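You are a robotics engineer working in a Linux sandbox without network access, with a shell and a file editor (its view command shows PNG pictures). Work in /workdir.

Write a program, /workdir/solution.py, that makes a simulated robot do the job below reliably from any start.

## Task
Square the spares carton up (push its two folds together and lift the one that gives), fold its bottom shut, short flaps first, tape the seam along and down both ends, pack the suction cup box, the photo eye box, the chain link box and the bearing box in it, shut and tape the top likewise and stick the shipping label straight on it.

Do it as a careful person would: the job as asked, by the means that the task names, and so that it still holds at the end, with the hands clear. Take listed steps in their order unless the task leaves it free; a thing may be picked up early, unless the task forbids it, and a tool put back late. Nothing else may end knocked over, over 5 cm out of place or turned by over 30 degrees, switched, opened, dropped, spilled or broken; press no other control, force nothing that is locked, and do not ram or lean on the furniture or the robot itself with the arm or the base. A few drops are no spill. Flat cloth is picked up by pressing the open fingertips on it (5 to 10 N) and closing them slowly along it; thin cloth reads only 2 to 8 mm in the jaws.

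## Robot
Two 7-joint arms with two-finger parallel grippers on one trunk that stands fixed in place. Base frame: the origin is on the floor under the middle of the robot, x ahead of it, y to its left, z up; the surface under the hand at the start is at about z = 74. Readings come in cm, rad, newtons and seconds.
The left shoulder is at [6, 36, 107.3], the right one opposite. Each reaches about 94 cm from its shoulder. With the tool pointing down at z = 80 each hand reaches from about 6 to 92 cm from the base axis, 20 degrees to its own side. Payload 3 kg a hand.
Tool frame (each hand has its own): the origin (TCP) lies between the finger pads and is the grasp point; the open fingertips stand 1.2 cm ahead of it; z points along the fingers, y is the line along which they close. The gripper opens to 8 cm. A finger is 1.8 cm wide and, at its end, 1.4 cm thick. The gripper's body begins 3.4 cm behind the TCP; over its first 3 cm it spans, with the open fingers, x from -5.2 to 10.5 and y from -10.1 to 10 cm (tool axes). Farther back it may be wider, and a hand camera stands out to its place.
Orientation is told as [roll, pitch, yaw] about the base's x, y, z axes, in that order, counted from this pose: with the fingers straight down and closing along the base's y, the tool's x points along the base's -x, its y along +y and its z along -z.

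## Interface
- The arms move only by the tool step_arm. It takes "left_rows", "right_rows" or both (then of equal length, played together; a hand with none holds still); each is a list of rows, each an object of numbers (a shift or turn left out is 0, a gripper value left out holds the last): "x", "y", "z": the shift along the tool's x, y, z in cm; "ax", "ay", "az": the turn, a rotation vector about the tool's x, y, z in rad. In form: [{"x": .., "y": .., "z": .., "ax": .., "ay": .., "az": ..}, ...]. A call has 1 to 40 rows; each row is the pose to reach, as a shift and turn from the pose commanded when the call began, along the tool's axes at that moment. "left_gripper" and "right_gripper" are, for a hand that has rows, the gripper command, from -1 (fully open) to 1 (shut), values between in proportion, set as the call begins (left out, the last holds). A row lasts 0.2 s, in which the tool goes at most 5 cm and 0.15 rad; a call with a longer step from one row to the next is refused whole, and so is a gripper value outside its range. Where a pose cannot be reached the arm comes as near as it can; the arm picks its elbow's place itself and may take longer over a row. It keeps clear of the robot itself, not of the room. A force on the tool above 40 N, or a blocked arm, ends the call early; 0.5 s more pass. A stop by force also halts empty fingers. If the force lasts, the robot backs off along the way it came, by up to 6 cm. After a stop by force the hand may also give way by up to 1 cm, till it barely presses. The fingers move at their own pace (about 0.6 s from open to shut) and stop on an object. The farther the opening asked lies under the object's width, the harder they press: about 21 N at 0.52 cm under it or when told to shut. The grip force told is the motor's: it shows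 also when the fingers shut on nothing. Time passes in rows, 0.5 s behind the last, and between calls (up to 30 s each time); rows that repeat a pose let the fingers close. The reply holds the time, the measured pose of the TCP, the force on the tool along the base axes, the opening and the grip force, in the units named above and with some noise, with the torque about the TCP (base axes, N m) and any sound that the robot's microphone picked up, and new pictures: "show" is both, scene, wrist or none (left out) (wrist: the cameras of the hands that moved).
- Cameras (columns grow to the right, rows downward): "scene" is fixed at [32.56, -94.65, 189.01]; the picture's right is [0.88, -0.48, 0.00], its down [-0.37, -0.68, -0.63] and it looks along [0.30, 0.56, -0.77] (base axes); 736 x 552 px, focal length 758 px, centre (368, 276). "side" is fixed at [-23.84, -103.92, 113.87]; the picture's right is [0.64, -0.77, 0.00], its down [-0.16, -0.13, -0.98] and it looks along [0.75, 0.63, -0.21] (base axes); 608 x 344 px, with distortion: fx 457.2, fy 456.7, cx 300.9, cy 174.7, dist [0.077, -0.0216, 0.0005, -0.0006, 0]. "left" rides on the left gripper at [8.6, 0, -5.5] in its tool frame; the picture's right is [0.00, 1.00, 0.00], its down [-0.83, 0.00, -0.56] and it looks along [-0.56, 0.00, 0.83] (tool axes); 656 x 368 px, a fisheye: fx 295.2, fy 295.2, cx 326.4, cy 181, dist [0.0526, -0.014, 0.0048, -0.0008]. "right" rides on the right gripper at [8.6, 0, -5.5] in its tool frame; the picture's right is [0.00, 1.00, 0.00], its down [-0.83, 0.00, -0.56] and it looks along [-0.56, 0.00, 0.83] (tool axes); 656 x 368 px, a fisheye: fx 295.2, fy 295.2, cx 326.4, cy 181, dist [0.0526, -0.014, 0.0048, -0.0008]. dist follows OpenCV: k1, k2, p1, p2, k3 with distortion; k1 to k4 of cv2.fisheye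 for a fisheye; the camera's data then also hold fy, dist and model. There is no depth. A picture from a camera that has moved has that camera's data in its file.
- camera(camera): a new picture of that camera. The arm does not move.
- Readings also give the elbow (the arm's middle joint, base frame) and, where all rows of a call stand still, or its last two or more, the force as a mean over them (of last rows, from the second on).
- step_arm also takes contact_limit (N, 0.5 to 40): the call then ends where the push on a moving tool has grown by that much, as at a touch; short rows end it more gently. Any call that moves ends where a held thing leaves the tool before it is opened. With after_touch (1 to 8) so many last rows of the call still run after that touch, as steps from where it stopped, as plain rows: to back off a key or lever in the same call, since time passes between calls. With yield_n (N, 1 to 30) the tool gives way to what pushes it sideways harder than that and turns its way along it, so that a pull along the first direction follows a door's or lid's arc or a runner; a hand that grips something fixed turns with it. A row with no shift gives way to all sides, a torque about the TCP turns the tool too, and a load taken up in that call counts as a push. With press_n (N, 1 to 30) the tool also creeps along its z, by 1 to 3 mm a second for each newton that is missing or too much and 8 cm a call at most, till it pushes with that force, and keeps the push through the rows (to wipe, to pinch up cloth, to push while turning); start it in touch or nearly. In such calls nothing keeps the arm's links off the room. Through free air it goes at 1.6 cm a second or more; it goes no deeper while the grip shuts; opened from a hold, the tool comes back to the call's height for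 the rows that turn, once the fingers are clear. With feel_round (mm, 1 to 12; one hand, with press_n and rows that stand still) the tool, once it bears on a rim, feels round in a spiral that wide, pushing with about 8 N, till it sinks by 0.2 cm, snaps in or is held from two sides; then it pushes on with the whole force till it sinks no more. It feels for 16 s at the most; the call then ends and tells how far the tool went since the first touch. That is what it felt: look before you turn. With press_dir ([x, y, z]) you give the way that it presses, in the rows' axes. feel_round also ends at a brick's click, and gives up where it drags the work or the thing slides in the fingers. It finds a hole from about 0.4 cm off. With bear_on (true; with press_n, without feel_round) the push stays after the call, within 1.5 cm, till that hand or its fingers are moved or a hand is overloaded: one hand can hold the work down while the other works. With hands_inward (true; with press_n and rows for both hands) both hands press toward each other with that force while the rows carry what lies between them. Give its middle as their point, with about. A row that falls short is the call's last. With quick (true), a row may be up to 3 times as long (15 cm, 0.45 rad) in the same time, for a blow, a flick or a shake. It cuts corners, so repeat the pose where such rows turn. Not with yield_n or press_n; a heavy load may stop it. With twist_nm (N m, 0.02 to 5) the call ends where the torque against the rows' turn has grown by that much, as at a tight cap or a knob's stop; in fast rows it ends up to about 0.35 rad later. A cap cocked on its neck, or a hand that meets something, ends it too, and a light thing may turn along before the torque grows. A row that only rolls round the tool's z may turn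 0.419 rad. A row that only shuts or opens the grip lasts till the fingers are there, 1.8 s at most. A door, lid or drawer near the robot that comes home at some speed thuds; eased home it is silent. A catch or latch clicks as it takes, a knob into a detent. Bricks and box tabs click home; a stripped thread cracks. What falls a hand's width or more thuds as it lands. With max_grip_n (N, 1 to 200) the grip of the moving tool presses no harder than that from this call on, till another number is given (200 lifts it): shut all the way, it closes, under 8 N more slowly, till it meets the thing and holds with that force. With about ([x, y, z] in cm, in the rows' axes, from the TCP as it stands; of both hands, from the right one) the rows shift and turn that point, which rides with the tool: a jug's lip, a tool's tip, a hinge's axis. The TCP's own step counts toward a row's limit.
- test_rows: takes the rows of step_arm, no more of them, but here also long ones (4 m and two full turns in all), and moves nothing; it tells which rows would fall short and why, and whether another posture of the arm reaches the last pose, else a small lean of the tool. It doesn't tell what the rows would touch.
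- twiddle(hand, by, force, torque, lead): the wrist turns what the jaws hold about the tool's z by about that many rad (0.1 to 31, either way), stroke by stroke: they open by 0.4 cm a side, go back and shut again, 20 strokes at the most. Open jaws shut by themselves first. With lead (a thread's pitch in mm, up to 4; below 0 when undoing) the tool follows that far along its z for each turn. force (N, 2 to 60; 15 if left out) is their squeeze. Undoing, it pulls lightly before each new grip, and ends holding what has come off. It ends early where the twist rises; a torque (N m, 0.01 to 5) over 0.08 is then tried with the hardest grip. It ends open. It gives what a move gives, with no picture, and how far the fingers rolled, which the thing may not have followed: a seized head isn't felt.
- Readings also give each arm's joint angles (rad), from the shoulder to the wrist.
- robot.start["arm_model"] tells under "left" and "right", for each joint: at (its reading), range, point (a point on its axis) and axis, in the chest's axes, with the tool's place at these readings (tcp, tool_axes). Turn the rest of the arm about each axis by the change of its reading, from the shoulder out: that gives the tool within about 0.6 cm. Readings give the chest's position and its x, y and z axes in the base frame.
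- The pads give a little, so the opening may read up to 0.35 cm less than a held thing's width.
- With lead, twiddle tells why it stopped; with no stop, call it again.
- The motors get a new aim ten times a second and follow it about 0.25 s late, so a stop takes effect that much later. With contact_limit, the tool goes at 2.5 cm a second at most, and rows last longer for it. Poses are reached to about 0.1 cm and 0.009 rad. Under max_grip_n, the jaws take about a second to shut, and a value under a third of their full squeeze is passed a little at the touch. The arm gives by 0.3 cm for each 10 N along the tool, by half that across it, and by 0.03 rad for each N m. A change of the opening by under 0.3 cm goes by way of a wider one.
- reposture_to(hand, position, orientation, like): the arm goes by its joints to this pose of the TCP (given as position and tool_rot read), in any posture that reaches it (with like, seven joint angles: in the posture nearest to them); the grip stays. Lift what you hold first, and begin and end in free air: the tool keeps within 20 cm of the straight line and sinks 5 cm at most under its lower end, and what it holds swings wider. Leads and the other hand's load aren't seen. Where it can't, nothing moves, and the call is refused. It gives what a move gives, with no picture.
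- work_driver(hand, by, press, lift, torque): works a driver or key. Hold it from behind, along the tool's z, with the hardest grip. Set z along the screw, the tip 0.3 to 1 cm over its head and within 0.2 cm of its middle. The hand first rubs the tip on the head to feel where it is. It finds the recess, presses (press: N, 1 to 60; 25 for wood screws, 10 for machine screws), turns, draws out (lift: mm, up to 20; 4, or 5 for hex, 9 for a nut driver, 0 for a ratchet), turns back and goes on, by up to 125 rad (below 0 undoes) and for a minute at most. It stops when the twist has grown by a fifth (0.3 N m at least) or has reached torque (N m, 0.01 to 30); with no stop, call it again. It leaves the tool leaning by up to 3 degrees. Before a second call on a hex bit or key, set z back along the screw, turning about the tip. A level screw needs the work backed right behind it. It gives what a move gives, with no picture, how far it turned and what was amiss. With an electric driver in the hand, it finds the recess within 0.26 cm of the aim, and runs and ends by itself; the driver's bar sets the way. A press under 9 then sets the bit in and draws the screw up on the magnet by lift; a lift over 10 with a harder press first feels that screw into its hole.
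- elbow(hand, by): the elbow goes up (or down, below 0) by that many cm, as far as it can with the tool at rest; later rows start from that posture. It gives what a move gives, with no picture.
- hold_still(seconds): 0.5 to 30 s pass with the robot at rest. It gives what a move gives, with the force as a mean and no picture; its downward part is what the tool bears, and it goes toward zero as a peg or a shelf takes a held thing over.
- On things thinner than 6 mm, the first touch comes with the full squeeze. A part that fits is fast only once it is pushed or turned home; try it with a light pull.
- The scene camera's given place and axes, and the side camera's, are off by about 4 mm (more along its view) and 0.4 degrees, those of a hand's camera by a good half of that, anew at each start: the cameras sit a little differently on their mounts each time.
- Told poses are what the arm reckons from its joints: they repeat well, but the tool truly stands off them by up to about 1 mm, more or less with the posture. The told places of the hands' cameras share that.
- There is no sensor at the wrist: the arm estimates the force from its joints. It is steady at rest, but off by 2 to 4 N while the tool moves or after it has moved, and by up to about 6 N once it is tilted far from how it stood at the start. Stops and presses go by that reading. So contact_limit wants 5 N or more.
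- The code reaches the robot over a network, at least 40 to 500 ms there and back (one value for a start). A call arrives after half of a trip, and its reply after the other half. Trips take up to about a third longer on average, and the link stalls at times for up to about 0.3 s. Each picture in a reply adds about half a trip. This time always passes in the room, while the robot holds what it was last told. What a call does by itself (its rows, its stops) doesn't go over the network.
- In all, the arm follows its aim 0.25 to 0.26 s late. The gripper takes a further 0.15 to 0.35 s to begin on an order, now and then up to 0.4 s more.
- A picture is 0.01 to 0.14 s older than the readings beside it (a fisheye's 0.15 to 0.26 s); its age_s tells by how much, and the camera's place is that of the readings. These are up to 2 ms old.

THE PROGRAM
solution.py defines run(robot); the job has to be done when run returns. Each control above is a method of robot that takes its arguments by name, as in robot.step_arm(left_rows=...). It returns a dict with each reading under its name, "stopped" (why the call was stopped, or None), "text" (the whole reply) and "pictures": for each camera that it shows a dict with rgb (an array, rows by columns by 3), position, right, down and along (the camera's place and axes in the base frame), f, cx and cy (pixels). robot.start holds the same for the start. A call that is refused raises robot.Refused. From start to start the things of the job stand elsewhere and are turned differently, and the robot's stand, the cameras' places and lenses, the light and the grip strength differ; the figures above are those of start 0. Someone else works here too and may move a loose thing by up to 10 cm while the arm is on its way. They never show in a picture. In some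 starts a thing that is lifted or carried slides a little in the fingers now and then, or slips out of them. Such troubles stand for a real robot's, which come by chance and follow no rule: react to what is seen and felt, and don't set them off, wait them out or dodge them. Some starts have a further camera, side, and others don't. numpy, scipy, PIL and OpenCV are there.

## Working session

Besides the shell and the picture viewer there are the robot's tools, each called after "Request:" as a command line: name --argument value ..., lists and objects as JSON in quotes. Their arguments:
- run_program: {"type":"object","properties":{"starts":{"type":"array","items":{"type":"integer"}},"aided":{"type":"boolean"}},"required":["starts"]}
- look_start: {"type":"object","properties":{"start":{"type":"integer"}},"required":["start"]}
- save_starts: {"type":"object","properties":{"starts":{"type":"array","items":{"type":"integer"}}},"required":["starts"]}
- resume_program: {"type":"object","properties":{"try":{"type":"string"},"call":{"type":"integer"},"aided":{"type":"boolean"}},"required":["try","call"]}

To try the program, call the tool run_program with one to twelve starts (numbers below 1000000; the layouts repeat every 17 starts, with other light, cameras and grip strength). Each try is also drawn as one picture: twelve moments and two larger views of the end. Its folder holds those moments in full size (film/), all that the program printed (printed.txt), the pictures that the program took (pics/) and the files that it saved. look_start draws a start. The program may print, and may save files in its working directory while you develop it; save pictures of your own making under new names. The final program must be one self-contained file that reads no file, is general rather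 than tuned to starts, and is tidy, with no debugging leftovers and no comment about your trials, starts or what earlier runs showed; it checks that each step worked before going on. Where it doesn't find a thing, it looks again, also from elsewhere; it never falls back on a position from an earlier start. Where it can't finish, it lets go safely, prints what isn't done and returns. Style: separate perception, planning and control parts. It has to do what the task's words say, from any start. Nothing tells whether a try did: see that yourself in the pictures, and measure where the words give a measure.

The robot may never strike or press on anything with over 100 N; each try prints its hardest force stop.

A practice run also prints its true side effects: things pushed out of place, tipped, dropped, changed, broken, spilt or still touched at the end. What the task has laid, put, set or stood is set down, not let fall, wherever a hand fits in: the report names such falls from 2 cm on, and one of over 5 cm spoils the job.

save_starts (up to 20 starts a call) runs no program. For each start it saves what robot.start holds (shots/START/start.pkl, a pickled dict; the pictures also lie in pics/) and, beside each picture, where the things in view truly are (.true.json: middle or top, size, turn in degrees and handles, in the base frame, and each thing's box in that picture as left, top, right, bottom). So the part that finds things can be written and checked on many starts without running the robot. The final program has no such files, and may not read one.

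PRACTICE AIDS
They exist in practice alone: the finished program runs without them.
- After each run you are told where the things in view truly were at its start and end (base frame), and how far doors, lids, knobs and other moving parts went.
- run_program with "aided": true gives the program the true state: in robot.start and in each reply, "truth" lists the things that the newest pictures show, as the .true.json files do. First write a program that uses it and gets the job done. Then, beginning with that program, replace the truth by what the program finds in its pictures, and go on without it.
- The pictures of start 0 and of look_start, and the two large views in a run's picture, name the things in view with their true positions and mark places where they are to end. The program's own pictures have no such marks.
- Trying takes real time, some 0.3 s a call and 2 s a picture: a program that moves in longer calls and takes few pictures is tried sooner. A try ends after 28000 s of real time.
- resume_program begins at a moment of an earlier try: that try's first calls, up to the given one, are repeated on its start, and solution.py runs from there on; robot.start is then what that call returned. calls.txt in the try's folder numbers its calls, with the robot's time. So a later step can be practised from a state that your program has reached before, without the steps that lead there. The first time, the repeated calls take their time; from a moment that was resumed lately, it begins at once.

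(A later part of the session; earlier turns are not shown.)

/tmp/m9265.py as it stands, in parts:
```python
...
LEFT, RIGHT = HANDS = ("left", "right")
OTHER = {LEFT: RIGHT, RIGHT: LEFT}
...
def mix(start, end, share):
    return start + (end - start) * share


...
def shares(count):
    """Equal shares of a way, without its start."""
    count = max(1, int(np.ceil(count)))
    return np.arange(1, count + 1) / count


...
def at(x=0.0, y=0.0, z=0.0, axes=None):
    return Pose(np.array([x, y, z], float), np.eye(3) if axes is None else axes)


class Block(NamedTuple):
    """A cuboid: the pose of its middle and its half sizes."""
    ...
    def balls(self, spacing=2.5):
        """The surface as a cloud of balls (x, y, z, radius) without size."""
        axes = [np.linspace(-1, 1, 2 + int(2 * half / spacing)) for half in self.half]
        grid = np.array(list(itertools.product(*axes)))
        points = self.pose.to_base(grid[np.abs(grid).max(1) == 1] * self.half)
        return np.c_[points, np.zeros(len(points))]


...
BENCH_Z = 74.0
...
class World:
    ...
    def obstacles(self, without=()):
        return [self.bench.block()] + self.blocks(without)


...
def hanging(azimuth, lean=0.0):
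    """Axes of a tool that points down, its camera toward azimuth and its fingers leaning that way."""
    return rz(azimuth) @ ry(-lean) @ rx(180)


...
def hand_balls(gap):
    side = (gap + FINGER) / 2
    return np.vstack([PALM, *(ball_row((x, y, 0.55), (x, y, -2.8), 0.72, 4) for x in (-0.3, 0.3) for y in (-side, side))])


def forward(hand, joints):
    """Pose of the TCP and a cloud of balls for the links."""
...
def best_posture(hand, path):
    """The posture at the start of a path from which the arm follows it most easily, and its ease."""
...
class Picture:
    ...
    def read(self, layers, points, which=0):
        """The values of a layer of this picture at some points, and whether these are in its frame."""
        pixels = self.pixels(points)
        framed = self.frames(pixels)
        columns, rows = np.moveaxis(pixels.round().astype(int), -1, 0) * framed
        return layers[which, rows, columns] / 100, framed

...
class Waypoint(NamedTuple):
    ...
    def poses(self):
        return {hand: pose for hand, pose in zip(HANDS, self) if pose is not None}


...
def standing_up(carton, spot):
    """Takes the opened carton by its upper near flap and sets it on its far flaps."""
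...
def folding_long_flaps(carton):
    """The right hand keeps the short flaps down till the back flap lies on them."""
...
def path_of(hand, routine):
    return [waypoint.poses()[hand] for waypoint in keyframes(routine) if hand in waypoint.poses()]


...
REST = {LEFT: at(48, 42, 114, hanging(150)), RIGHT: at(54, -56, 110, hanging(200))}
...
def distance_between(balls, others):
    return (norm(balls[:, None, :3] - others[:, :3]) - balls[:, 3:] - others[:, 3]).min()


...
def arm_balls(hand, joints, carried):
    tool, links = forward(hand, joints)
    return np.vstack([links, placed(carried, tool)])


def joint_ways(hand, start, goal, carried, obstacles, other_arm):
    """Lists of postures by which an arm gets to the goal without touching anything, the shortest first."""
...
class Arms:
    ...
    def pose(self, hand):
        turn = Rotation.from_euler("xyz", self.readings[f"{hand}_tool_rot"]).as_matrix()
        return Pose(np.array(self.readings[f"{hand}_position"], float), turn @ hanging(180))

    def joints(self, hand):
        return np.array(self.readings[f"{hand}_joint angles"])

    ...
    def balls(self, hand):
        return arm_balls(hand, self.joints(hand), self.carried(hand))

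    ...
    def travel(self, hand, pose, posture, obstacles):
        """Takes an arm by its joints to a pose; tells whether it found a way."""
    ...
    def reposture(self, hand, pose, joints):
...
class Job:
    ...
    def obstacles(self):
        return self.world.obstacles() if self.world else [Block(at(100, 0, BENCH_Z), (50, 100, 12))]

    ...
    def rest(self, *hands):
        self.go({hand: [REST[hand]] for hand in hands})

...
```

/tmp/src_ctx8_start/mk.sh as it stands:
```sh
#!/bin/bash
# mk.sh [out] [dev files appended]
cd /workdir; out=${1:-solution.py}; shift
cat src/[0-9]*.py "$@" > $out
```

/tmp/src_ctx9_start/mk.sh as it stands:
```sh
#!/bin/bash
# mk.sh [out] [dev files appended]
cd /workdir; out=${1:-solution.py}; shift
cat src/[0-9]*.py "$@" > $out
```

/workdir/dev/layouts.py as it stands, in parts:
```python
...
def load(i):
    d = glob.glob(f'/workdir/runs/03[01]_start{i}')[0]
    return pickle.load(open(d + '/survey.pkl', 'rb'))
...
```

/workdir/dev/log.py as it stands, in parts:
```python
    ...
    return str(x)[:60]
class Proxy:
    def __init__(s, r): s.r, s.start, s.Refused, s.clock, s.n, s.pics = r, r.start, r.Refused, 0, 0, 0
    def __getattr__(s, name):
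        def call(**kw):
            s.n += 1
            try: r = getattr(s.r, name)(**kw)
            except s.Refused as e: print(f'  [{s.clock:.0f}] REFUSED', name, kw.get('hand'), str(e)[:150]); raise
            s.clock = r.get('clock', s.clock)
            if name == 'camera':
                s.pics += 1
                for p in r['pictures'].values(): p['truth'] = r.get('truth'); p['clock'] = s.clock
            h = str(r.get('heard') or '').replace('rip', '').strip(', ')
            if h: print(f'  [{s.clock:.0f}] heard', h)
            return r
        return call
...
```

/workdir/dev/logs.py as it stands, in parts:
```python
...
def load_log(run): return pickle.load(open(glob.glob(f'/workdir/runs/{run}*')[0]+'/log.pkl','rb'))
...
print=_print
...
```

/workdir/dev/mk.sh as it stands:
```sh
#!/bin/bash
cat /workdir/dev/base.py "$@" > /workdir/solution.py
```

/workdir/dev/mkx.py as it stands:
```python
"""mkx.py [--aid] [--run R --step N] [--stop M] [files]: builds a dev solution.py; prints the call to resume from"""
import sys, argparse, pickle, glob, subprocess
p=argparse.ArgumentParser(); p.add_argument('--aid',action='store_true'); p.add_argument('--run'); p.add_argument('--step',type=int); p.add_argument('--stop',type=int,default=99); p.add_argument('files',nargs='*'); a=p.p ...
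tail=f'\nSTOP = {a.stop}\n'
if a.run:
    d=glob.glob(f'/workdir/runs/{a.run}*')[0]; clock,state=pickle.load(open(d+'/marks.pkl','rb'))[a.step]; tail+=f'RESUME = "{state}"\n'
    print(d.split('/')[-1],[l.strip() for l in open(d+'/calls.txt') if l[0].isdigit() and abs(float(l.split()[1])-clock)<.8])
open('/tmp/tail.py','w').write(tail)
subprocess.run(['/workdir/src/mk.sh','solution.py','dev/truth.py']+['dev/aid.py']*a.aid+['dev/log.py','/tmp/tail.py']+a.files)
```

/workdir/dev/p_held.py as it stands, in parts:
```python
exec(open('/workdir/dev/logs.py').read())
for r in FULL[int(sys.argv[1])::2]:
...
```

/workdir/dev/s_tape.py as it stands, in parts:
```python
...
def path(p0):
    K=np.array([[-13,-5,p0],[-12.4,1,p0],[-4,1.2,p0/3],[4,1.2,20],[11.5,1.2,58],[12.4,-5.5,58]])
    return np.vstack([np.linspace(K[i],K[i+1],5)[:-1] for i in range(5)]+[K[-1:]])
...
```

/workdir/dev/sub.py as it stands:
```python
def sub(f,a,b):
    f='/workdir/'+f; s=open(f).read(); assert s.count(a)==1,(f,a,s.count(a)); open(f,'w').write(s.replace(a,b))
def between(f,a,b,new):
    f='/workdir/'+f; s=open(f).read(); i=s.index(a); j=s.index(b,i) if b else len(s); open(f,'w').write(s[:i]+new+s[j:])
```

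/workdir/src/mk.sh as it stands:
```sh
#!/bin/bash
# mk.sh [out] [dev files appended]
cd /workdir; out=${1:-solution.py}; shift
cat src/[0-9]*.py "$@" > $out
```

```bash
cd /workdir; cp -r src /tmp/src_ctx10_start; ls runs/052_start35; grep -n -i "refus" runs/052_start35/lines.txt runs/052_start37/lines.txt | cut -c1-260 | head -50; head -5 runs/052_start35/calls.txt | cut -c1-300
```

```text
calls.txt
film
film.png
lines.txt
log.pkl
marks.pkl
pics
printed.txt
solution.py
runs/052_start35/lines.txt:10:  [176] REFUSED reposture_to left it found no way there; nothing moved
runs/052_start35/lines.txt:11:  [178] REFUSED reposture_to left it found no way there; nothing moved
runs/052_start35/lines.txt:12:  [180] REFUSED reposture_to left it found no way there; nothing moved
runs/052_start35/lines.txt:17:  [241] REFUSED reposture_to right it found no way there; nothing moved
runs/052_start35/lines.txt:18:  [243] REFUSED reposture_to right it found no way there; nothing moved
runs/052_start35/lines.txt:19:  [245] REFUSED reposture_to right it found no way there; nothing moved
runs/052_start35/lines.txt:20:  [245] REFUSED reposture_to right it found no way there; nothing moved
runs/052_start35/lines.txt:21:  [247] REFUSED reposture_to right it found no way there; nothing moved
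runs/052_start35/lines.txt:22:  [249] REFUSED reposture_to right it found no way there; nothing moved
runs/052_start35/lines.txt:23:  [253] REFUSED reposture_to right it found no way there; nothing moved
runs/052_start35/lines.txt:24:  [255] REFUSED reposture_to right it found no way there; nothing moved
runs/052_start35/lines.txt:25:  [257] REFUSED reposture_to right it found no way there; nothing moved
runs/052_start35/lines.txt:28:  [284] REFUSED reposture_to right it found no way there; nothing moved
runs/052_start35/lines.txt:29:  [284] REFUSED reposture_to right it found no way there; nothing moved
runs/052_start35/lines.txt:30:  [289] REFUSED reposture_to right it found no way there; nothing moved
runs/052_start35/lines.txt:31:  [289] REFUSED reposture_to right it found no way there; nothing moved
runs/052_start35/lines.txt:32:  [291] REFUSED reposture_to right it found no way there; nothing moved
runs/052_start35/lines.txt:33:  [294] REFUSED reposture_to right it found no way there; nothing moved
runs/052_start35/lines.txt:34:  [299] REFUSED reposture_to right it found no way there; nothing moved
runs/052_start35/lines.txt:35:  [301] REFUSED reposture_to right it found no way there; nothing moved
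runs/052_start35/lines.txt:36:  [303] REFUSED reposture_to right it found no way there; nothing moved
runs/052_start37/lines.txt:17:  [278] REFUSED reposture_to left it found no way there; nothing moved
runs/052_start37/lines.txt:18:  [281] REFUSED reposture_to left it found no way there; nothing moved
runs/052_start37/lines.txt:19:  [282] REFUSED reposture_to left it found no way there; nothing moved
runs/052_start37/lines.txt:80:  [1164] REFUSED reposture_to right it found no way there; nothing moved
runs/052_start37/lines.txt:81:  [1166] REFUSED reposture_to right it found no way there; nothing moved
runs/052_start37/lines.txt:82:  [1168] REFUSED reposture_to right it found no way there; nothing moved
runs/052_start37/lines.txt:83:  [1168] REFUSED reposture_to right it found no way there; nothing moved
runs/052_start37/lines.txt:84:  [1169] REFUSED reposture_to right it found no way there; nothing moved
runs/052_start37/lines.txt:85:  [1171] REFUSED reposture_to right it found no way there; nothing moved
runs/052_start37/lines.txt:86:  [1179] REFUSED reposture_to left it found no way there; nothing moved
runs/052_start37/lines.txt:87:  [1181] REFUSED reposture_to left it found no way there; nothing moved
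runs/052_start37/lines.txt:88:  [1182] REFUSED reposture_to left it found no way there; nothing moved
runs/052_start37/lines.txt:89:  [1194] REFUSED reposture_to right it found no way there; nothing moved
runs/052_start37/lines.txt:90:  [1196] REFUSED reposture_to right it found no way there; nothing moved
runs/052_start37/lines.txt:91:  [1197] REFUSED reposture_to right it found no way there; nothing moved
1 1.2 s hold_still
2 3.1 s reposture_to
3 4.6 s reposture_to
4 6.4 s reposture_to
5 8.1 s reposture_to
```

```bash
cd /workdir; cat dev/dry.py dev/truth.py dev/plan17.py | cut -c1-240
```

```text
"""dry run of the whole job on an ideal world with a kinematic robot"""
import sys, os; os.environ['DRY']='1'; ARGS=sys.argv[1:]; __name__='x'
exec(open('/workdir/dev/plan17.py').read())
import fake
exec(open('/workdir/dev/log.py').read())
class R:
    class Refused(Exception): pass
    def __init__(s):
        s.q={LEFT:np.array([.18,.25,.1,1.75,-.03,1.15,.29]),RIGHT:np.array([-.03,-.06,.01,2.39,0,.81,-.02])}; s.t=0; s.gap={h:8. for h in HANDS}
        s.cmd={h:forward(h,s.q[h])[0] for h in HANDS}; s.start=s.reply()
    def reply(s):
        r=dict(clock=s.t,stopped=None)
        for h in HANDS: r.update({h+'_position':s.cmd[h].p,h+'_tool_rot':Rotation.from_matrix(s.cmd[h].R@hanging(180)).as_euler('xyz'),h+'_force':[0,0,0],h+'_finger_gap':s.gap[h],h+'_joint angles':s.q[h]})
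        return r
    def hold_still(s,seconds): s.t+=seconds; return s.reply()
    def camera(s,camera): return dict(pictures={camera:dict(rgb=np.zeros((2,2,3)),right=[1,0,0],down=[0,1,0],along=[0,0,1],position=[0,0,0],f=1,fy=1,cx=0,cy=0,dist=[0]*4)})
    def reposture_to(s,hand,position,orientation,like):
        s.cmd[hand]=Pose(np.array(position),Rotation.from_euler('xyz',orientation).as_matrix()@hanging(180)); s.q[hand]=np.array(like); s.t+=2; return s.reply()
    def elbow(s,hand,by):
        o=postures(hand,s.cmd[hand],300); s.q[hand]=o[norm(o-[-1.18,1.3,1.67,2.14,-1.87,.81,-2.51]).argmin()]; return s.reply()
    def step_arm(s,**kw):
        hs=[h for h in HANDS if h+'_rows' in kw]; c0=dict(s.cmd); m=[9,'']; err=0; dq=0; ap=99; cl=99; last=dict(c0)
        for h in hs:
            if h+'_gripper' in kw: s.gap[h]=max((1-kw[h+'_gripper'])*4,HOLDS[0] or 0)
        w=JOB.world
        for i in range(len(kw[hs[0]+'_rows'])):
            s.t+=.2
            for h in hs:
                r=kw[h+'_rows'][i]; P=c0[h]@at(r['x'],r['y'],r['z'],Rotation.from_rotvec([r['ax'],r['ay'],r['az']]).as_matrix()); M=MIRROR[h]
                assert P.distance(last[h])<5 and P.angle(last[h])<8.5; last[h]=P
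                q,e=fake.ik(s.q[h],M@P.p,M@P.R@M); dq=max(dq,np.abs(q-s.q[h]).max()); s.q[h]=q; s.cmd[h]=P; err=max(err,e*30)
                room=np.minimum(q-JOINT_MIN,JOINT_MAX-q)
                if room.min()<m[0]: m=[room.min(),f'{h[0]}q{room.argmin()+1}']
            if i%3==0 or i==len(kw[hs[0]+'_rows'])-1:
                B={h:arm_balls(h,s.q[h],hand_balls(s.gap[h])) for h in HANDS}; ap=min(ap,distance_between(*B.values()))
                if w: cl=min(cl,clearance(np.vstack([forward(h,s.q[h])[1] for h in HANDS]),w.obstacles(without=[w.carton] if STEP<5 else [])))
        if 'press_n' in kw:
            for h in hs: s.cmd[h]=GOAL[0].poses()[h]
        s.t+=.7
        if m[0]<.15 or err>.1 or dq>.5 or ap<.5 or cl<.5: print(f'    !! {ROUTINE[0]} m{m[0]:.2f}({m[1]}) err{err:.1f} dq{dq:.2f} apart{ap:.1f} links{cl:.1f}')
        return s.reply()
HOLDS=[None]; GOAL=[None]; ROUTINE=['']; NAMES={}
_stroke=stroke
def stroke(*a,**k):
    s=_stroke(*a,**k); f=sys._getframe(1); NAMES[id(s)]=f'{f.f_code.co_name}:{f.f_lineno}'; return s
_play=Arms.play
def play(self,step):
    HOLDS[0]=step.holds; GOAL[0]=step.waypoints[-1]; ROUTINE[0]=NAMES.get(id(step)); a=dict(self.aims); _play(self,step)
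    l=step.waypoints[-1].load
    if isinstance(l,Box): TRUE.boxes[[s for s in SPARES if sorted(s.size)==sorted(l.size)][0]]=l
    if ROUTINE[0].startswith('sliding') and step.press is not None:
        (h,p),=step.waypoints[-1].poses().items(); s=min(SPARES,key=lambda s:TRUE.boxes[s].pose.distance(a[h])); TRUE.boxes[s]=replace(TRUE.boxes[s],pose=TRUE.boxes[s].pose.moved(*(p.p-a[h].p)[:2]))
Arms.play=play
def feel(self,waypoints,*a): self.play(stroke(*waypoints[:9])); return 8
Arms.feel=feel
def calibrated(p,w): return {h:at() for h in HANDS},w
def find_world(p): return replace(TRUE,boxes=dict(TRUE.boxes))
def find_carton(p,w,g): return g[0]
def track_carton(p,c,a): return c
def find_box(p,w,s): b=TRUE.boxes[s]; return replace(b,pose=at(*b.pose.p[:2],74+b.size[2]/2,b.pose.R))
def find_gun(p,w): return TRUE.gun
def find_feeder(p,w):
    h=label_hand(w.feeder); c=clearance(np.vstack([placed(hand_balls(2),x) for x in path_of(h,taking_label(h,w.feeder))]),w.carton.blocks())
    if c<5: print('label clearance',round(c,1),h,brief(w.carton))
    return TRUE.feeder
def find_label(p,place): return Label(place)
def find_held(p,t,tool): return t
def is_taped(p,c): return True
def find_packed(p,c,s): b=TRUE.boxes[s]; return replace(b,pose=c.pose.inverse()@b.pose@at(z=-(1.2 if s in (SUCTION_CUPS,CHAIN_LINKS) else .2)))
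_go=Job.go
def go(self,paths,postures=None):
    for h,p in paths.items():
        q,e=best_posture(h,p)
        if e<0.0 and postures is None: print('    ?? ease',h,round(e,2),sys._getframe(2).f_code.co_name,brief(self.world.carton),' '.join(f'{reach(h,x):.1f}' for x in p)); 
        if q is None and postures is None: print(' '.join(f'{a.distance(b):.0f}/{a.angle(b):.0f}' for a,b in zip(p,p[1:]))); raise SystemError
    return _go(self,paths,postures)
Job.go=go
def logged(n): pass
def print(*a,**k):
    if not (isinstance(a[0],str) and a[0][0].isdigit() and a[0].endswith(']')): _print(*a,**k,flush=True)
for i in map(int,ARGS):
    TRUE=world_of(i); print('== start',i); run(R())


# ---------------------------------------------------------------- dev: truth
def truth_of(pictures): return {t['name']: t for p in pictures for t in p.truth or []}
def true_carton(pictures, like):
    T = truth_of(pictures); parts = {n[14:]: t for n, t in T.items() if n.startswith('spares carton')}
    if '' in parts: parts['front wall'] = parts['']
    walls = {n.split()[0]: t for n, t in parts.items() if n.endswith('wall')}; flaps = {tuple(n.split()[:2]): t for n, t in parts.items() if n.endswith('flap')}
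    if len(walls) + len(flaps) < 3: return None
    skews = [180 - t['now'] if n == 'back' else t['now'] for n, t in walls.items() if 'now' in t]; skew = np.mean(skews) if skews else like.skew
    model = Carton(at(), skew); names = ['back', 'left', 'front', 'right']; A, B = [], []
    for n, t in walls.items(): A.append(model.wall(names.index(n)).p); B.append(t['centre'])
    for (n, e), t in flaps.items():
        k = (1, 1, 1 if e == 'bottom' else -1); f = model.flap(names.index(n), t['now'])
        A += [f.p * k, f.to_base((0, 0, 3.75)) * k]; B += [t['pivot'], t['centre']]
    A, B = np.array(A), np.array(B); R = Rotation.align_vectors(B - B.mean(0), A - A.mean(0))[0].as_matrix(); pose = Pose(B.mean(0) - R @ A.mean(0), R); end = 'bottom'
    if R[2, 2] < -.5: pose = pose @ at(axes=ry(180)); names = ['front', 'left', 'back', 'right']; end = 'top'; skew = 180 - skew
    angles = tuple(flaps[n, end]['now'] if (n, end) in flaps else like.flaps[i] for i, n in enumerate(names))
    if abs(R[2, 2]) < .5: return replace(Carton.lying(*pose.p[:2], pose.yaw, skew), flaps=angles)
    return (Carton.on_flaps if end == 'bottom' else Carton.on_bottom)(*pose.p[:2], pose.yaw, skew=skew, flaps=angles)
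def true_box(pictures, spare):
    t = truth_of(pictures).get(spare.name)
    if not t: return None
    return Box(at(*t['centre'], rz(t['yaw'])), spare.size, spare.paint)
def true_gun(pictures):
    for n, t in truth_of(pictures).items():
        if 'gun' in n: return Gun(at(*t['centre'], rz(t['yaw'])))
def true_label(pictures):
    t = truth_of(pictures).get('shipping label'); return t and Feeder(at(*t['centre'], rz(t['yaw'] + 90)))
def true_held_gun(pictures, tool, held):
    for n, t in truth_of(pictures).items():
        if 'gun' in n and 'handles' in t:
            g = tool @ held.inverse(); c, h = g.to_local(t['centre']), g.to_local(t['handles'][0])
            a = np.degrees(np.arctan2(*(c - h)[1::-1]) - np.arctan2(1.75, 9.35)); return c.round(2), round(a, 1), h.round(2)
import sys, time; sys.path.insert(0,'/workdir/dev')
import subprocess; subprocess.run(['/workdir/src/mk.sh','/tmp/m.py']); exec(open('/tmp/m.py').read())
from layouts import load
import os, pickle
EDGE={11:58,12:58.5,16:58.5}; LEFTE=[38,44,38,33,33,38,27,27,36,48,38,48,43,33,33,27,48]
def truths():
    if not os.path.exists('/tmp/T.pkl'): pickle.dump([load(i)[1] for i in range(17)],open('/tmp/T.pkl','wb'))
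    return pickle.load(open('/tmp/T.pkl','rb'))
def world_of(i):
    T=truths()[i]; t=T['spares carton']; a=wrapped(t['yaw']+90); c=np.array(t['centre'])+rz(a)@[0,-7.5,0]
    g=[t for n,t in T.items() if 'gun' in n][0]; l=T['shipping label']
    return World(Bench(54,LEFTE[i]),Carton.lying(c[0],c[1],a),Gun(at(*g['centre'],rz(g['yaw']))),Feeder(at(*l['centre'],rz(l['yaw']+90))),{s:Box(at(*T[s.name]['centre'],rz(T[s.name]['yaw'])),s.size,s.paint) for s in SPARES})
def f(c): return f"({c.pose.p[0]:.0f},{c.pose.p[1]:.0f},{c.pose.yaw:.0f})"
if __name__=='__main__':
  for i in map(int,sys.argv[1:]) if sys.argv[1:] else range(17):
    t0=time.time(); w=world_of(i); L=Layout(w); t1=time.time()
    print(i,*[f(getattr(L,k)) for k in 'opening standing folding taping turned packing'.split()],end=' | ')
    for _ in range(14):
        bad=sorted([s for s,b in w.boxes.items() if not well_placed(w,L,s,b)],key=lambda s:-w.boxes[s].pose.p[1])
        if not bad: break
        for s in bad:
            p=shifting_plan(w,L,s)
            if p: print(s.name[:2],p[0].hand[0],f(w.boxes[s]),'>',f(p[1]),end='; '); w.boxes[s]=p[1]; break
        else:
            for s in bad:
                r=sliding_plan(w,s)
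                if r:
                    (h,a),(_,b)=[next(iter(r[k].waypoints[0].poses().items())) for k in (2,3)]; new=replace(w.boxes[s],pose=w.boxes[s].pose.moved(*(b.p-a.p)[:2]))
                    print(s.name[:2],'SLIDE',h[0],f(w.boxes[s]),'>',f(new),f'{np.degrees(np.arccos(-a.R[2,2])):.0f}/{a.heading:.0f}',end='; '); w.boxes[s]=new; break
            else:
                print('STUCK',[s.name[:2] for s in bad],end=' ')
                if w.carton is L.opening: break
                w.carton=L.opening
    print(f't{time.time()-t1:.1f}',flush=True)
```

```bash
cd /workdir; sed -n 5,45p runs/052_start35/lines.txt | grep -v REFUSED | cut -c1-220; sed -n 76,100p runs/052_start37/lines.txt | grep -v REFUSED | cut -c1-220; awk '$2>225 && $2<330' runs/052_start35/calls.txt | tr '\n' ';' | sed 's/ s / /g; s/reposture_to/R/g; s/step_arm/S/g; s/hold_still/H/g; s/camera/C/g'
```

```text
  [86] find_box ch B(71.8,13.5,75.3,-84) e0.0/0
  [111] find_box ch B(64.2,21.9,75.3,90) e0.1/0
  [119] find_box su B(62.1,8.7,75.8,61) e0.1/0
  [146] find_box su B(80.8,31.1,75.8,0) e0.1/0
  [158] track_carton C(67.3,-25.0,-2)L k2 f0,0,0,0 e0.3/0/0
  [184] find_carton C(61.0,-27.2,-1)L k2 f1,2,1,0 e0.0/0/2
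2 squaring the carton up [184]
  [194] track_carton C(61.0,-27.3,-1)L k2 f1,2,1,0 e0.1/0/0
  [231] find_carton C(61.1,-25.9,-1)L k30 f-1,3,-2,0 e0.2/0/3
  [257] TROUBLE s2 there is no free way for the arms < work:2183 close_in:2071 go_to_start:2060  [ 48.  42. 114.] [ 51. -33. 113.]
  [276] find_carton C(61.2,-26.0,-1)L k31 f0,2,-3,0 e0.1/0/2
  [303] TROUBLE s2 there is no free way for the arms < work:2183 close_in:2071 go_to_start:2060  [ 48.  42. 114.] [ 51. -33. 112.]
  [323] find_carton C(61.2,-26.0,-0)L k31 f-0,2,-5,0 e0.1/1/2
  [337] track_carton C(61.6,-25.9,-2)L k31 f-0,2,-5,0 e0.4/1/0
  [368] find_carton C(66.4,-18.8,18) k31 f-1,0,0,-0 e0.1/0/1
  [389] track_carton C(66.3,-18.6,17) k31 f-1,0,0,-0 e0.2/0/0
  [425] find_carton C(64.9,-14.4,59) k89 f-2,0,1,-0 e0.3/0/2 6s
3 folding the bottom [425]
  [444] track_carton C(64.9,-14.3,59) k89 f-2,0,1,-0 e0.2/0/0
  [472] find_carton C(65.0,-14.5,59) k92 f-3,67,1,67 e0.3/0/3 6s
  [1109] find_packed be B(-4.9,-0.1,-0.8,-90) e0.4/0
10 folding the top [1109]
  [1124] track_carton C(62.4,-6.4,57) k90 f-0,-3,-77,-4 e0.1/0/0
  [1150] find_carton C(62.5,-6.5,57) k90 f-0,67,-78,65 e0.0/0/1 6s
  [1197] TROUBLE s10 there is no free way for the arms < work:2183 close_in:2071 go_to_start:2060  [ 65.   4. 103.] [ 55. -28. 118.]
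  [1214] find_carton C(62.5,-6.5,57) k90 f-0,67,-77,65 e0.1/0/2 5s
  [1231] track_carton C(62.4,-6.5,57) k90 f-0,67,-77,65 e0.0/0/0
  [1281] find_carton C(62.5,-6.6,57) k91 f51,85,35,89 e0.1/0/1
  [1292] track_carton C(62.5,-6.5,57) k91 f51,85,35,89 e0.1/0/0
  [1315] find_carton C(66.4,-15.8,30) k91 f51,86,35,87 e0.0/0/1 6s
11 taping the top [1315]
  [1327] find_gun G(86.3,-62.3,76.9,26) e0.6 roller[-0.5 -0.5  0. ]
  [1362] find_held G(82.2,-43.3,95.2,-150) e0.2 roller[ 0. -0. -0.] slid [ 0.1  0.  -0.3] 0
112 225.8 S;113 227.7 R;114 229.6 R;115 230.8 H;116 231.1 C;117 231.4 C;118 235.0 R;119 236.6 R;120 238.8 R;121 240.7 R;122 242.9 R;123 244.8 R;124 246.8 R;125 248.7 R;126 251.0 R;127 253.0 R;128 254.8 R;129 256.6 R;130 258.5 S;131 260.5 S;132 261.6 S;133 262.8 S;134 266.1 R;135 268.2 R;136 270.0 R;137 272.2 R;138 274.4 R;139 275.6 H;140 275.9 C;141 276.2 C;142 280.1 R;143 282.1 R;144 284.4 R;145 287.1 R;146 289.0 R;147 291.4 R;148 293.9 R;149 296.0 R;150 298.7 R;151 301.4 R;152 303.1 R;153 305.2 S;154 307.1 S;155 308.3 S;156 309.5 S;157 311.4 R;158 313.1 R;159 315.3 R;160 317.2 R;161 319.6 R;162 321.7 R;163 322.9 H;164 323.2 C;165 323.5 C;166 328.1 R;
```

```bash
cd /workdir; cat > /tmp/r1.py <<'E'
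exec(open('/workdir/dev/logs.py').read())
def show(hand,q0,q1,obst,other):
    for k,way in enumerate(itertools.islice(joint_ways(hand,q0,q1,hand_balls(4),obst,other),1)):
        stops=[way[0]]+[mix(a,b,s) for a,b in zip(way,way[1:]) for s in shares(np.abs(b-a).max()/.9)]
        for q in stops:
            t,l=forward(hand,q); print('  ',q,'tcp',t.p.round(0),'elbow',l[4,:3].round(0),'wrist',l[-1,:3].round(0),'z',t.R[:,2],'apart %.1f'%distance_between(arm_balls(hand,q,hand_balls(4)),other))
for run,clock,mk in (('052_start35',231,lambda c,L:standing_up(c,replace(L.standing,skew=c.skew))),('052_start37',1150,lambda c,L:folding_long_flaps(c))):
    log=load_log(run); marks=pickle.load(open(f'runs/{run}/marks.pkl','rb'))
    i=next(i for i,e in enumerate(log) if e[1]=='find_carton' and abs(e[2][0][-1].clock-clock)<2)
    s,n,a,k,c=log[i]; aims=log[i-1][3]['aims']; w=a[1]; w.carton=c
    L=pickle.loads(zlib.decompress(base64.b64decode(marks[s][1])))[2]
    r=mk(c,L); q={h:best_posture(h,[aims[h]])[0] for h in HANDS}
    if s==2: q[LEFT]=best_posture(LEFT,[REST[LEFT]])[0]
    for h in r[0].waypoints[0].poses():
        g=best_posture(h,path_of(h,r))[0]; print(run,h); show(h,q[h],g,w.obstacles(),arm_balls(OTHER[h],q[OTHER[h]],hand_balls(4))); q[h]=g
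E
OMP_NUM_THREADS=1 python3 /tmp/r1.py
```

```text
052_start35 right
   [-0.03 -0.22 -0.08  2.3   0.19  1.   -1.34] tcp [ 55. -39. 108.] elbow [  7. -37. 140.] wrist [ 44. -41. 128.] z [ 0.08  0.17 -0.98] apart 56.2
   [-0.25 -0.07  0.08  2.52 -0.09  0.84 -0.58] tcp [ 48. -44.  93.] elbow [ 12. -37. 139.] wrist [ 42. -42. 115.] z [-0.16 -0.05 -0.99] apart 56.5
   [-0.46  0.08  0.24  2.74 -0.38  0.68  0.18] tcp [ 37. -45.  82.] elbow [ 16. -39. 138.] wrist [ 36. -43. 104.] z [-0.35 -0.14 -0.93] apart 58.0
   [-1.3   0.65  0.77  2.79 -0.91  0.39  0.93] tcp [ 33. -37.  73.] elbow [ 18. -57. 129.] wrist [ 30. -46.  93.] z [-0.24  0.29 -0.93] apart 58.0
   [-2.14  1.21  1.29  2.83 -1.45  0.11  1.69] tcp [ 47. -38.  96.] elbow [ -4. -66. 116.] wrist [ 28. -51.  99.] z [ 0.65  0.56 -0.5 ] apart 58.0
052_start37 left
   [-0.01  0.01  0.8   2.03 -0.15  0.96  0.73] tcp [ 48.  -4. 110.] elbow [ 12.  30. 139.] wrist [ 39.   3. 129.] z [ 0.19 -0.03 -0.98] apart 9.7
   [ 0.17  0.14  0.51  1.89 -0.01  1.02 -0.12] tcp [ 54.  -2. 109.] elbow [ 17.  30. 138.] wrist [ 46.   6. 128.] z [ 0.04 -0.11 -0.99] apart 13.6
   [ 0.34  0.28  0.21  1.75  0.13  1.09 -0.97] tcp [ 60.   1. 106.] elbow [ 21.  29. 135.] wrist [ 53.   9. 126.] z [-0.06 -0.16 -0.99] apart 14.0
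   [ 0.52  0.42 -0.09  1.61  0.26  1.16 -1.82] tcp [ 65.   4. 103.] elbow [ 24.  27. 133.] wrist [ 59.  11. 123.] z [-0.11 -0.17 -0.98] apart 12.4
052_start37 right
   [ 0.22  0.39 -0.02  1.46  0.19  1.36 -1.96] tcp [ 70. -19. 110.] elbow [ 25. -32. 133.] wrist [ 64. -24. 131.] z [-0.1   0.16 -0.98] apart 12.4
   [ 0.89  0.44 -0.63  1.69  0.36  1.24 -1.43] tcp [ 65. -13. 101.] elbow [ 22. -24. 133.] wrist [ 59. -15. 123.] z [-0.14  0.04 -0.99] apart 7.9
   [ 1.55  0.5  -1.24  1.92  0.53  1.11 -0.91] tcp [ 60. -10. 102.] elbow [ 14. -19. 134.] wrist [ 51. -11. 123.] z [ 0. -0. -1.] apart 5.9
```

View /workdir/start0/pics/000_side.png

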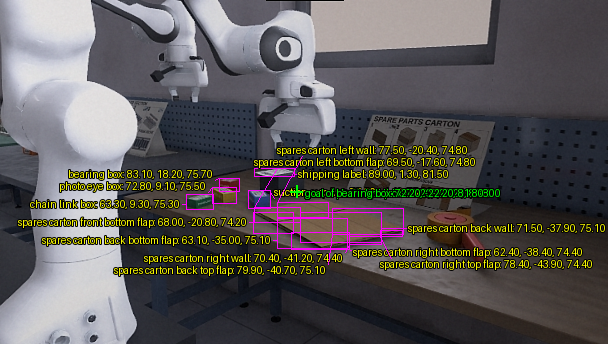

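View /workdir/runs/052_start35/film.png

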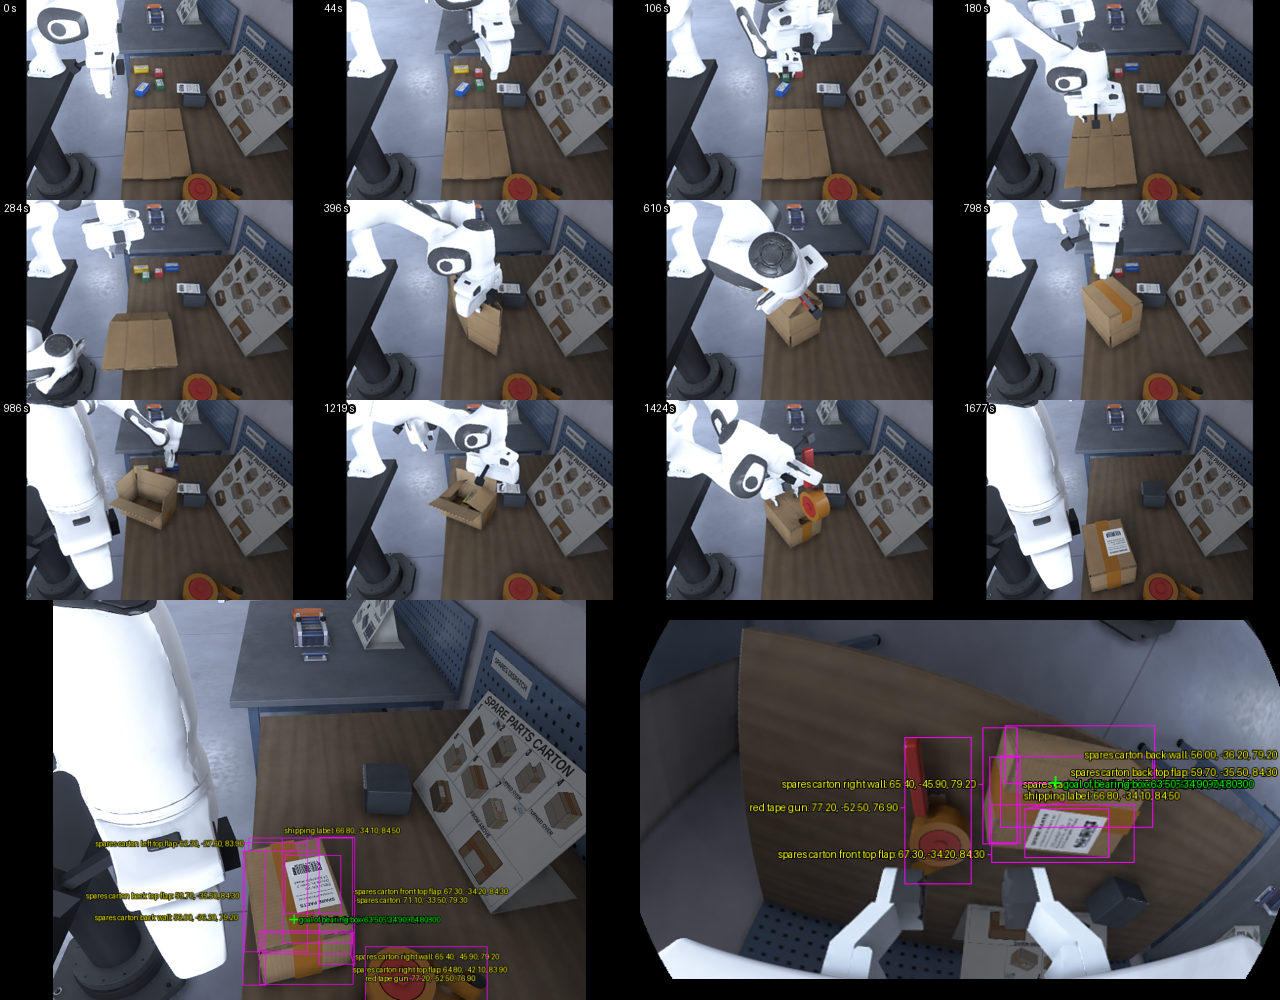

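```bash
cd /workdir; python3 - <<'E'
import sys; sys.path.insert(0,'dev')
from sub import *
sub('dev/log.py',"""except s.Refused as e: print(f'  [{s.clock:.0f}] REFUSED', name, kw.get('hand'), str(e)[:150]); raise""",
"""except s.Refused as e: print(f'  [{s.clock:.0f}] REFUSED', kw.get('hand'), refusal(kw) if 'no way there' in str(e) else name + str(e)[:150]); raise""")
sub('dev/log.py',"class Proxy:","""def refusal(kw):
    h, A = kw['hand'], JOB.arms; a, b = A.joints(h), np.array(kw['like']); o = arm_balls(OTHER[h], A.joints(OTHER[h]), hand_balls(4)); Q = [mix(a, b, t) for t in np.linspace(0, 1, 11)]
    apart = [distance_between(arm_balls(h, q, hand_balls(4)), o) for q in Q]; z = [forward(h, q)[0].p[2] for q in Q]
    return f"{a.round(2).tolist()}>{b.round(2).tolist()} {A.pose(h).p.round()}>{np.round(kw['position'])} apart {apart[0]:.0f}/{min(apart):.0f}/{apart[-1]:.0f} sink {min(z[0], z[-1]) - min(z):.0f}".replace(', ', ',')
class Proxy:""")
E
cat > dev/x.py <<'E'
def experiment(job):
    A=job.arms; obst=[Block(at(104,0,BENCH_Z-5),(50,100,5))]
    def to(h,q,obst=obst):
        q=np.array(q); ok=A.travel(h,forward(h,q)[0],q,obst); print(h,'travel',ok,A.pose(h).p.round(),'apart %.1f'%distance_between(A.balls(LEFT),A.balls(RIGHT))); return ok
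    job.rest(*HANDS)
    to(RIGHT,[-0.03,-0.22,-0.08,2.3,0.19,1.,-1.34])
    to(RIGHT,[-2.14,1.21,1.29,2.83,-1.45,0.11,1.69])
    job.rest(*HANDS)
    to(RIGHT,[0.22,0.39,-0.02,1.46,0.19,1.36,-1.96])
    to(LEFT,[0.52,0.42,-0.09,1.61,0.26,1.16,-1.82])
    to(RIGHT,[1.55,0.5,-1.24,1.92,0.53,1.11,-0.91])
    job.rest(RIGHT)
    for y in range(-30,-5,2):
        P=at(62,y,103,hanging(180)); q=best_posture(RIGHT,[P])[0]
        try: A.reposture(RIGHT,P,q); print(y,'apart %.1f'%distance_between(A.balls(LEFT),A.balls(RIGHT)))
        except ROBOT.Refused: break
E
python3 dev/mkx.py dev/x.py
```

```text
(no output)
```

Request:
run_program --starts '[35]' --aided true

```text
start 35: the program ran to its end; ended at 64 s after 41 calls; force stops 0; side effects: none; picture: runs/053_start35/film.png
truly, at the start (base frame, cm): spares carton middle [67.5, -17.2, 74.2], turned -92.0 degrees; suction cup box middle [62.2, 8.7, 75.8], turned 61.0 degrees; spares carton inside top [63.1, -17.1, 81.8], turned -92.0 degrees; photo eye box middle [61.5, 30.3, 75.5], turned 2.0 degrees; chain link box middle [71.8, 13.5, 75.3], turned -84.0 degrees; bearing box middle [72.2, 24.8, 75.7], turned -92.0 degrees; shipping label middle [85.3, 0.4, 81.5], turned -98.0 degrees; spares carton back bottom flap middle [58.1, -31.9, 75.1], turned to 0.0 degrees (shut 90.0, open 0.0); spares carton right bottom flap middle [58.4, -35.4, 74.4], turned to -0.0 degrees (shut 90.0, open 0.0); spares carton front bottom flap middle [58.6, -16.9, 74.2], turned to 0.0 degrees (shut 90.0, open 0.0); spares carton left bottom flap middle [59.1, -13.4, 74.8], turned to 0.0 degrees (shut 90.0, open 0.0); spares carton back wall middle [67.0, -32.2, 75.1], turned to 178.0 degrees (shut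 90.0, open 0.0); spares carton right wall middle [66.8, -35.7, 74.4], turned to 2.0 degrees (shut 90.0, open 0.0); spares carton left wall middle [67.6, -13.7, 74.8], turned to 2.0 degrees (shut 90.0, open 0.0); spares carton back top flap middle [75.8, -32.5, 75.1], turned to 0.0 degrees (shut 90.0, open 0.0); spares carton right top flap middle [75.3, -36.0, 74.4], turned to -0.0 degrees (shut 90.0, open 0.0)
truly, at the end (base frame, cm): spares carton middle [67.5, -17.2, 74.2], turned -92.0 degrees; suction cup box middle [62.2, 8.7, 75.8], turned 61.0 degrees; spares carton inside top [63.1, -17.1, 81.8], turned -92.0 degrees; photo eye box middle [61.5, 30.3, 75.5], turned 2.0 degrees; chain link box middle [71.8, 13.5, 75.3], turned -84.0 degrees; bearing box middle [72.2, 24.8, 75.7], turned -92.0 degrees; shipping label middle [85.3, 0.4, 81.5], turned -98.0 degrees; spares carton left bottom flap middle [59.1, -13.4, 74.8], turned to 0.0 degrees (shut 90.0, open 0.0); spares carton left wall middle [67.6, -13.7, 74.8], turned to 2.0 degrees (shut 90.0, open 0.0); spares carton front bottom flap middle [58.6, -16.9, 74.2], turned to 0.0 degrees (shut 90.0, open 0.0); spares carton left top flap middle [76.1, -14.0, 74.8], turned to 0.0 degrees (shut 90.0, open 0.0); spares carton front top flap middle [76.4, -17.5, 74.2], turned to 0.0 degrees (shut 90.0, open 0.0); spares carton back bottom flap middle [58.1, -31.9, 75.1], turned to 0.0 degrees (shut 90.0, open 0.0); label feeder middle [87.9, 0.0, 77.7], turned -98.0 degrees; spares carton back wall middle [67.0, -32.2, 75.1], turned to 178.0 degrees (shut 90.0, open 0.0); spares carton right bottom flap middle [58.4, -35.4, 74.4], turned to -0.0 degrees (shut 90.0, open 0.0)
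truly, parts that move: spares carton back bottom flap turns from 90 (shut) to 0 (open) degrees: 0 at the start, 0 to 0 on the way, 0 at the end; spares carton right bottom flap turns from 90 (shut) to 0 (open) degrees: -0 at the start, -0 to -0 on the way, -0 at the end; spares carton front bottom flap turns from 90 (shut) to 0 (open) degrees: 0 at the start, 0 to 0 on the way, 0 at the end; spares carton left bottom flap turns from 90 (shut) to 0 (open) degrees: 0 at the start, 0 to 0 on the way, 0 at the end; spares carton back wall turns from 90 (shut) to 0 (open) degrees: 178 at the start, 178 to 178 on the way, 178 at the end; spares carton right wall turns from 90 (shut) to 0 (open) degrees: 2 at the start, 2 to 2 on the way, 2 at the end; spares carton left wall turns from 90 (shut) to 0 (open) degrees: 2 at the start, 2 to 2 on the way, 2 at the end; spares carton back top flap turns from 90 (shut) to 0 (open) degrees: 0 at the start, 0 to 0 on the way, 0 at the end
right travel True [ 55. -39. 108.] apart 56.4
  [17] REFUSED right [-1.61,0.86,0.95,2.69,-1.05,0.34,0.94]>[-2.14,1.21,1.29,2.83,-1.45,0.11,1.69] [ 41. -38.  77.]>[ 47. -38.  96.] apart 58/58/58 sink 0
  [19] REFUSED right [-2.05,1.08,1.26,2.73,-0.85,-0.15,1.15]>[-2.14,1.21,1.29,2.83,-1.45,0.11,1.69] [ 52. -48.  96.]>[ 47. -38.  96.] apart 58/58/58 sink 0
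  [21] REFUSED right [-2.29,1.4,1.38,2.66,-0.99,-0.02,1.71]>[-2.14,1.21,1.29,2.83,-1.45,0.11,1.69] [ 51. -57. 103.]>[ 47. -38.  96.] apart 58/58/58 sink 0
right travel False [ 51. -57. 103.] apart 58.0
right travel True [ 70. -19. 110.] apart 52.6
left travel True [ 65.   4. 102.] apart 13.2
  [40] REFUSED right [0.85,0.44,-0.6,1.69,0.34,1.23,-1.43]>[1.55,0.5,-1.24,1.92,0.53,1.11,-0.91] [ 65. -13. 101.]>[ 60. -10. 102.] apart 8/6/6 sink 1
  [43] REFUSED right [1.27,0.21,-0.94,1.8,0.21,1.31,-1.03]>[1.55,0.5,-1.24,1.92,0.53,1.11,-0.91] [ 59. -13. 110.]>[ 60. -10. 102.] apart 10/6/6 sink 0
  [45] REFUSED right [1.16,0.01,-0.77,1.71,0.05,1.51,-0.91]>[1.55,0.5,-1.24,1.92,0.53,1.11,-0.91] [ 56. -14. 120.]>[ 60. -10. 102.] apart 13/5/6 sink 0
right travel False [ 56. -14. 120.] apart 12.9
-30 apart 19.8
-28 apart 18.0
-26 apart 16.0
-24 apart 14.2
-22 apart 12.1
-20 apart 10.1
-18 apart 8.1
-16 apart 6.2
-14 apart 4.2
-12 apart 2.0
  [64] REFUSED right [0.47,0.22,-0.07,1.89,0.02,1.03,0.4]>[0.4,0.24,0.04,1.86,-0.01,1.04,0.44] [ 62. -12. 103.]>[ 62. -10. 103.] apart 2/0/0 sink 0
clock 64 calls 41 pics 0 real 42 cpu 2
```

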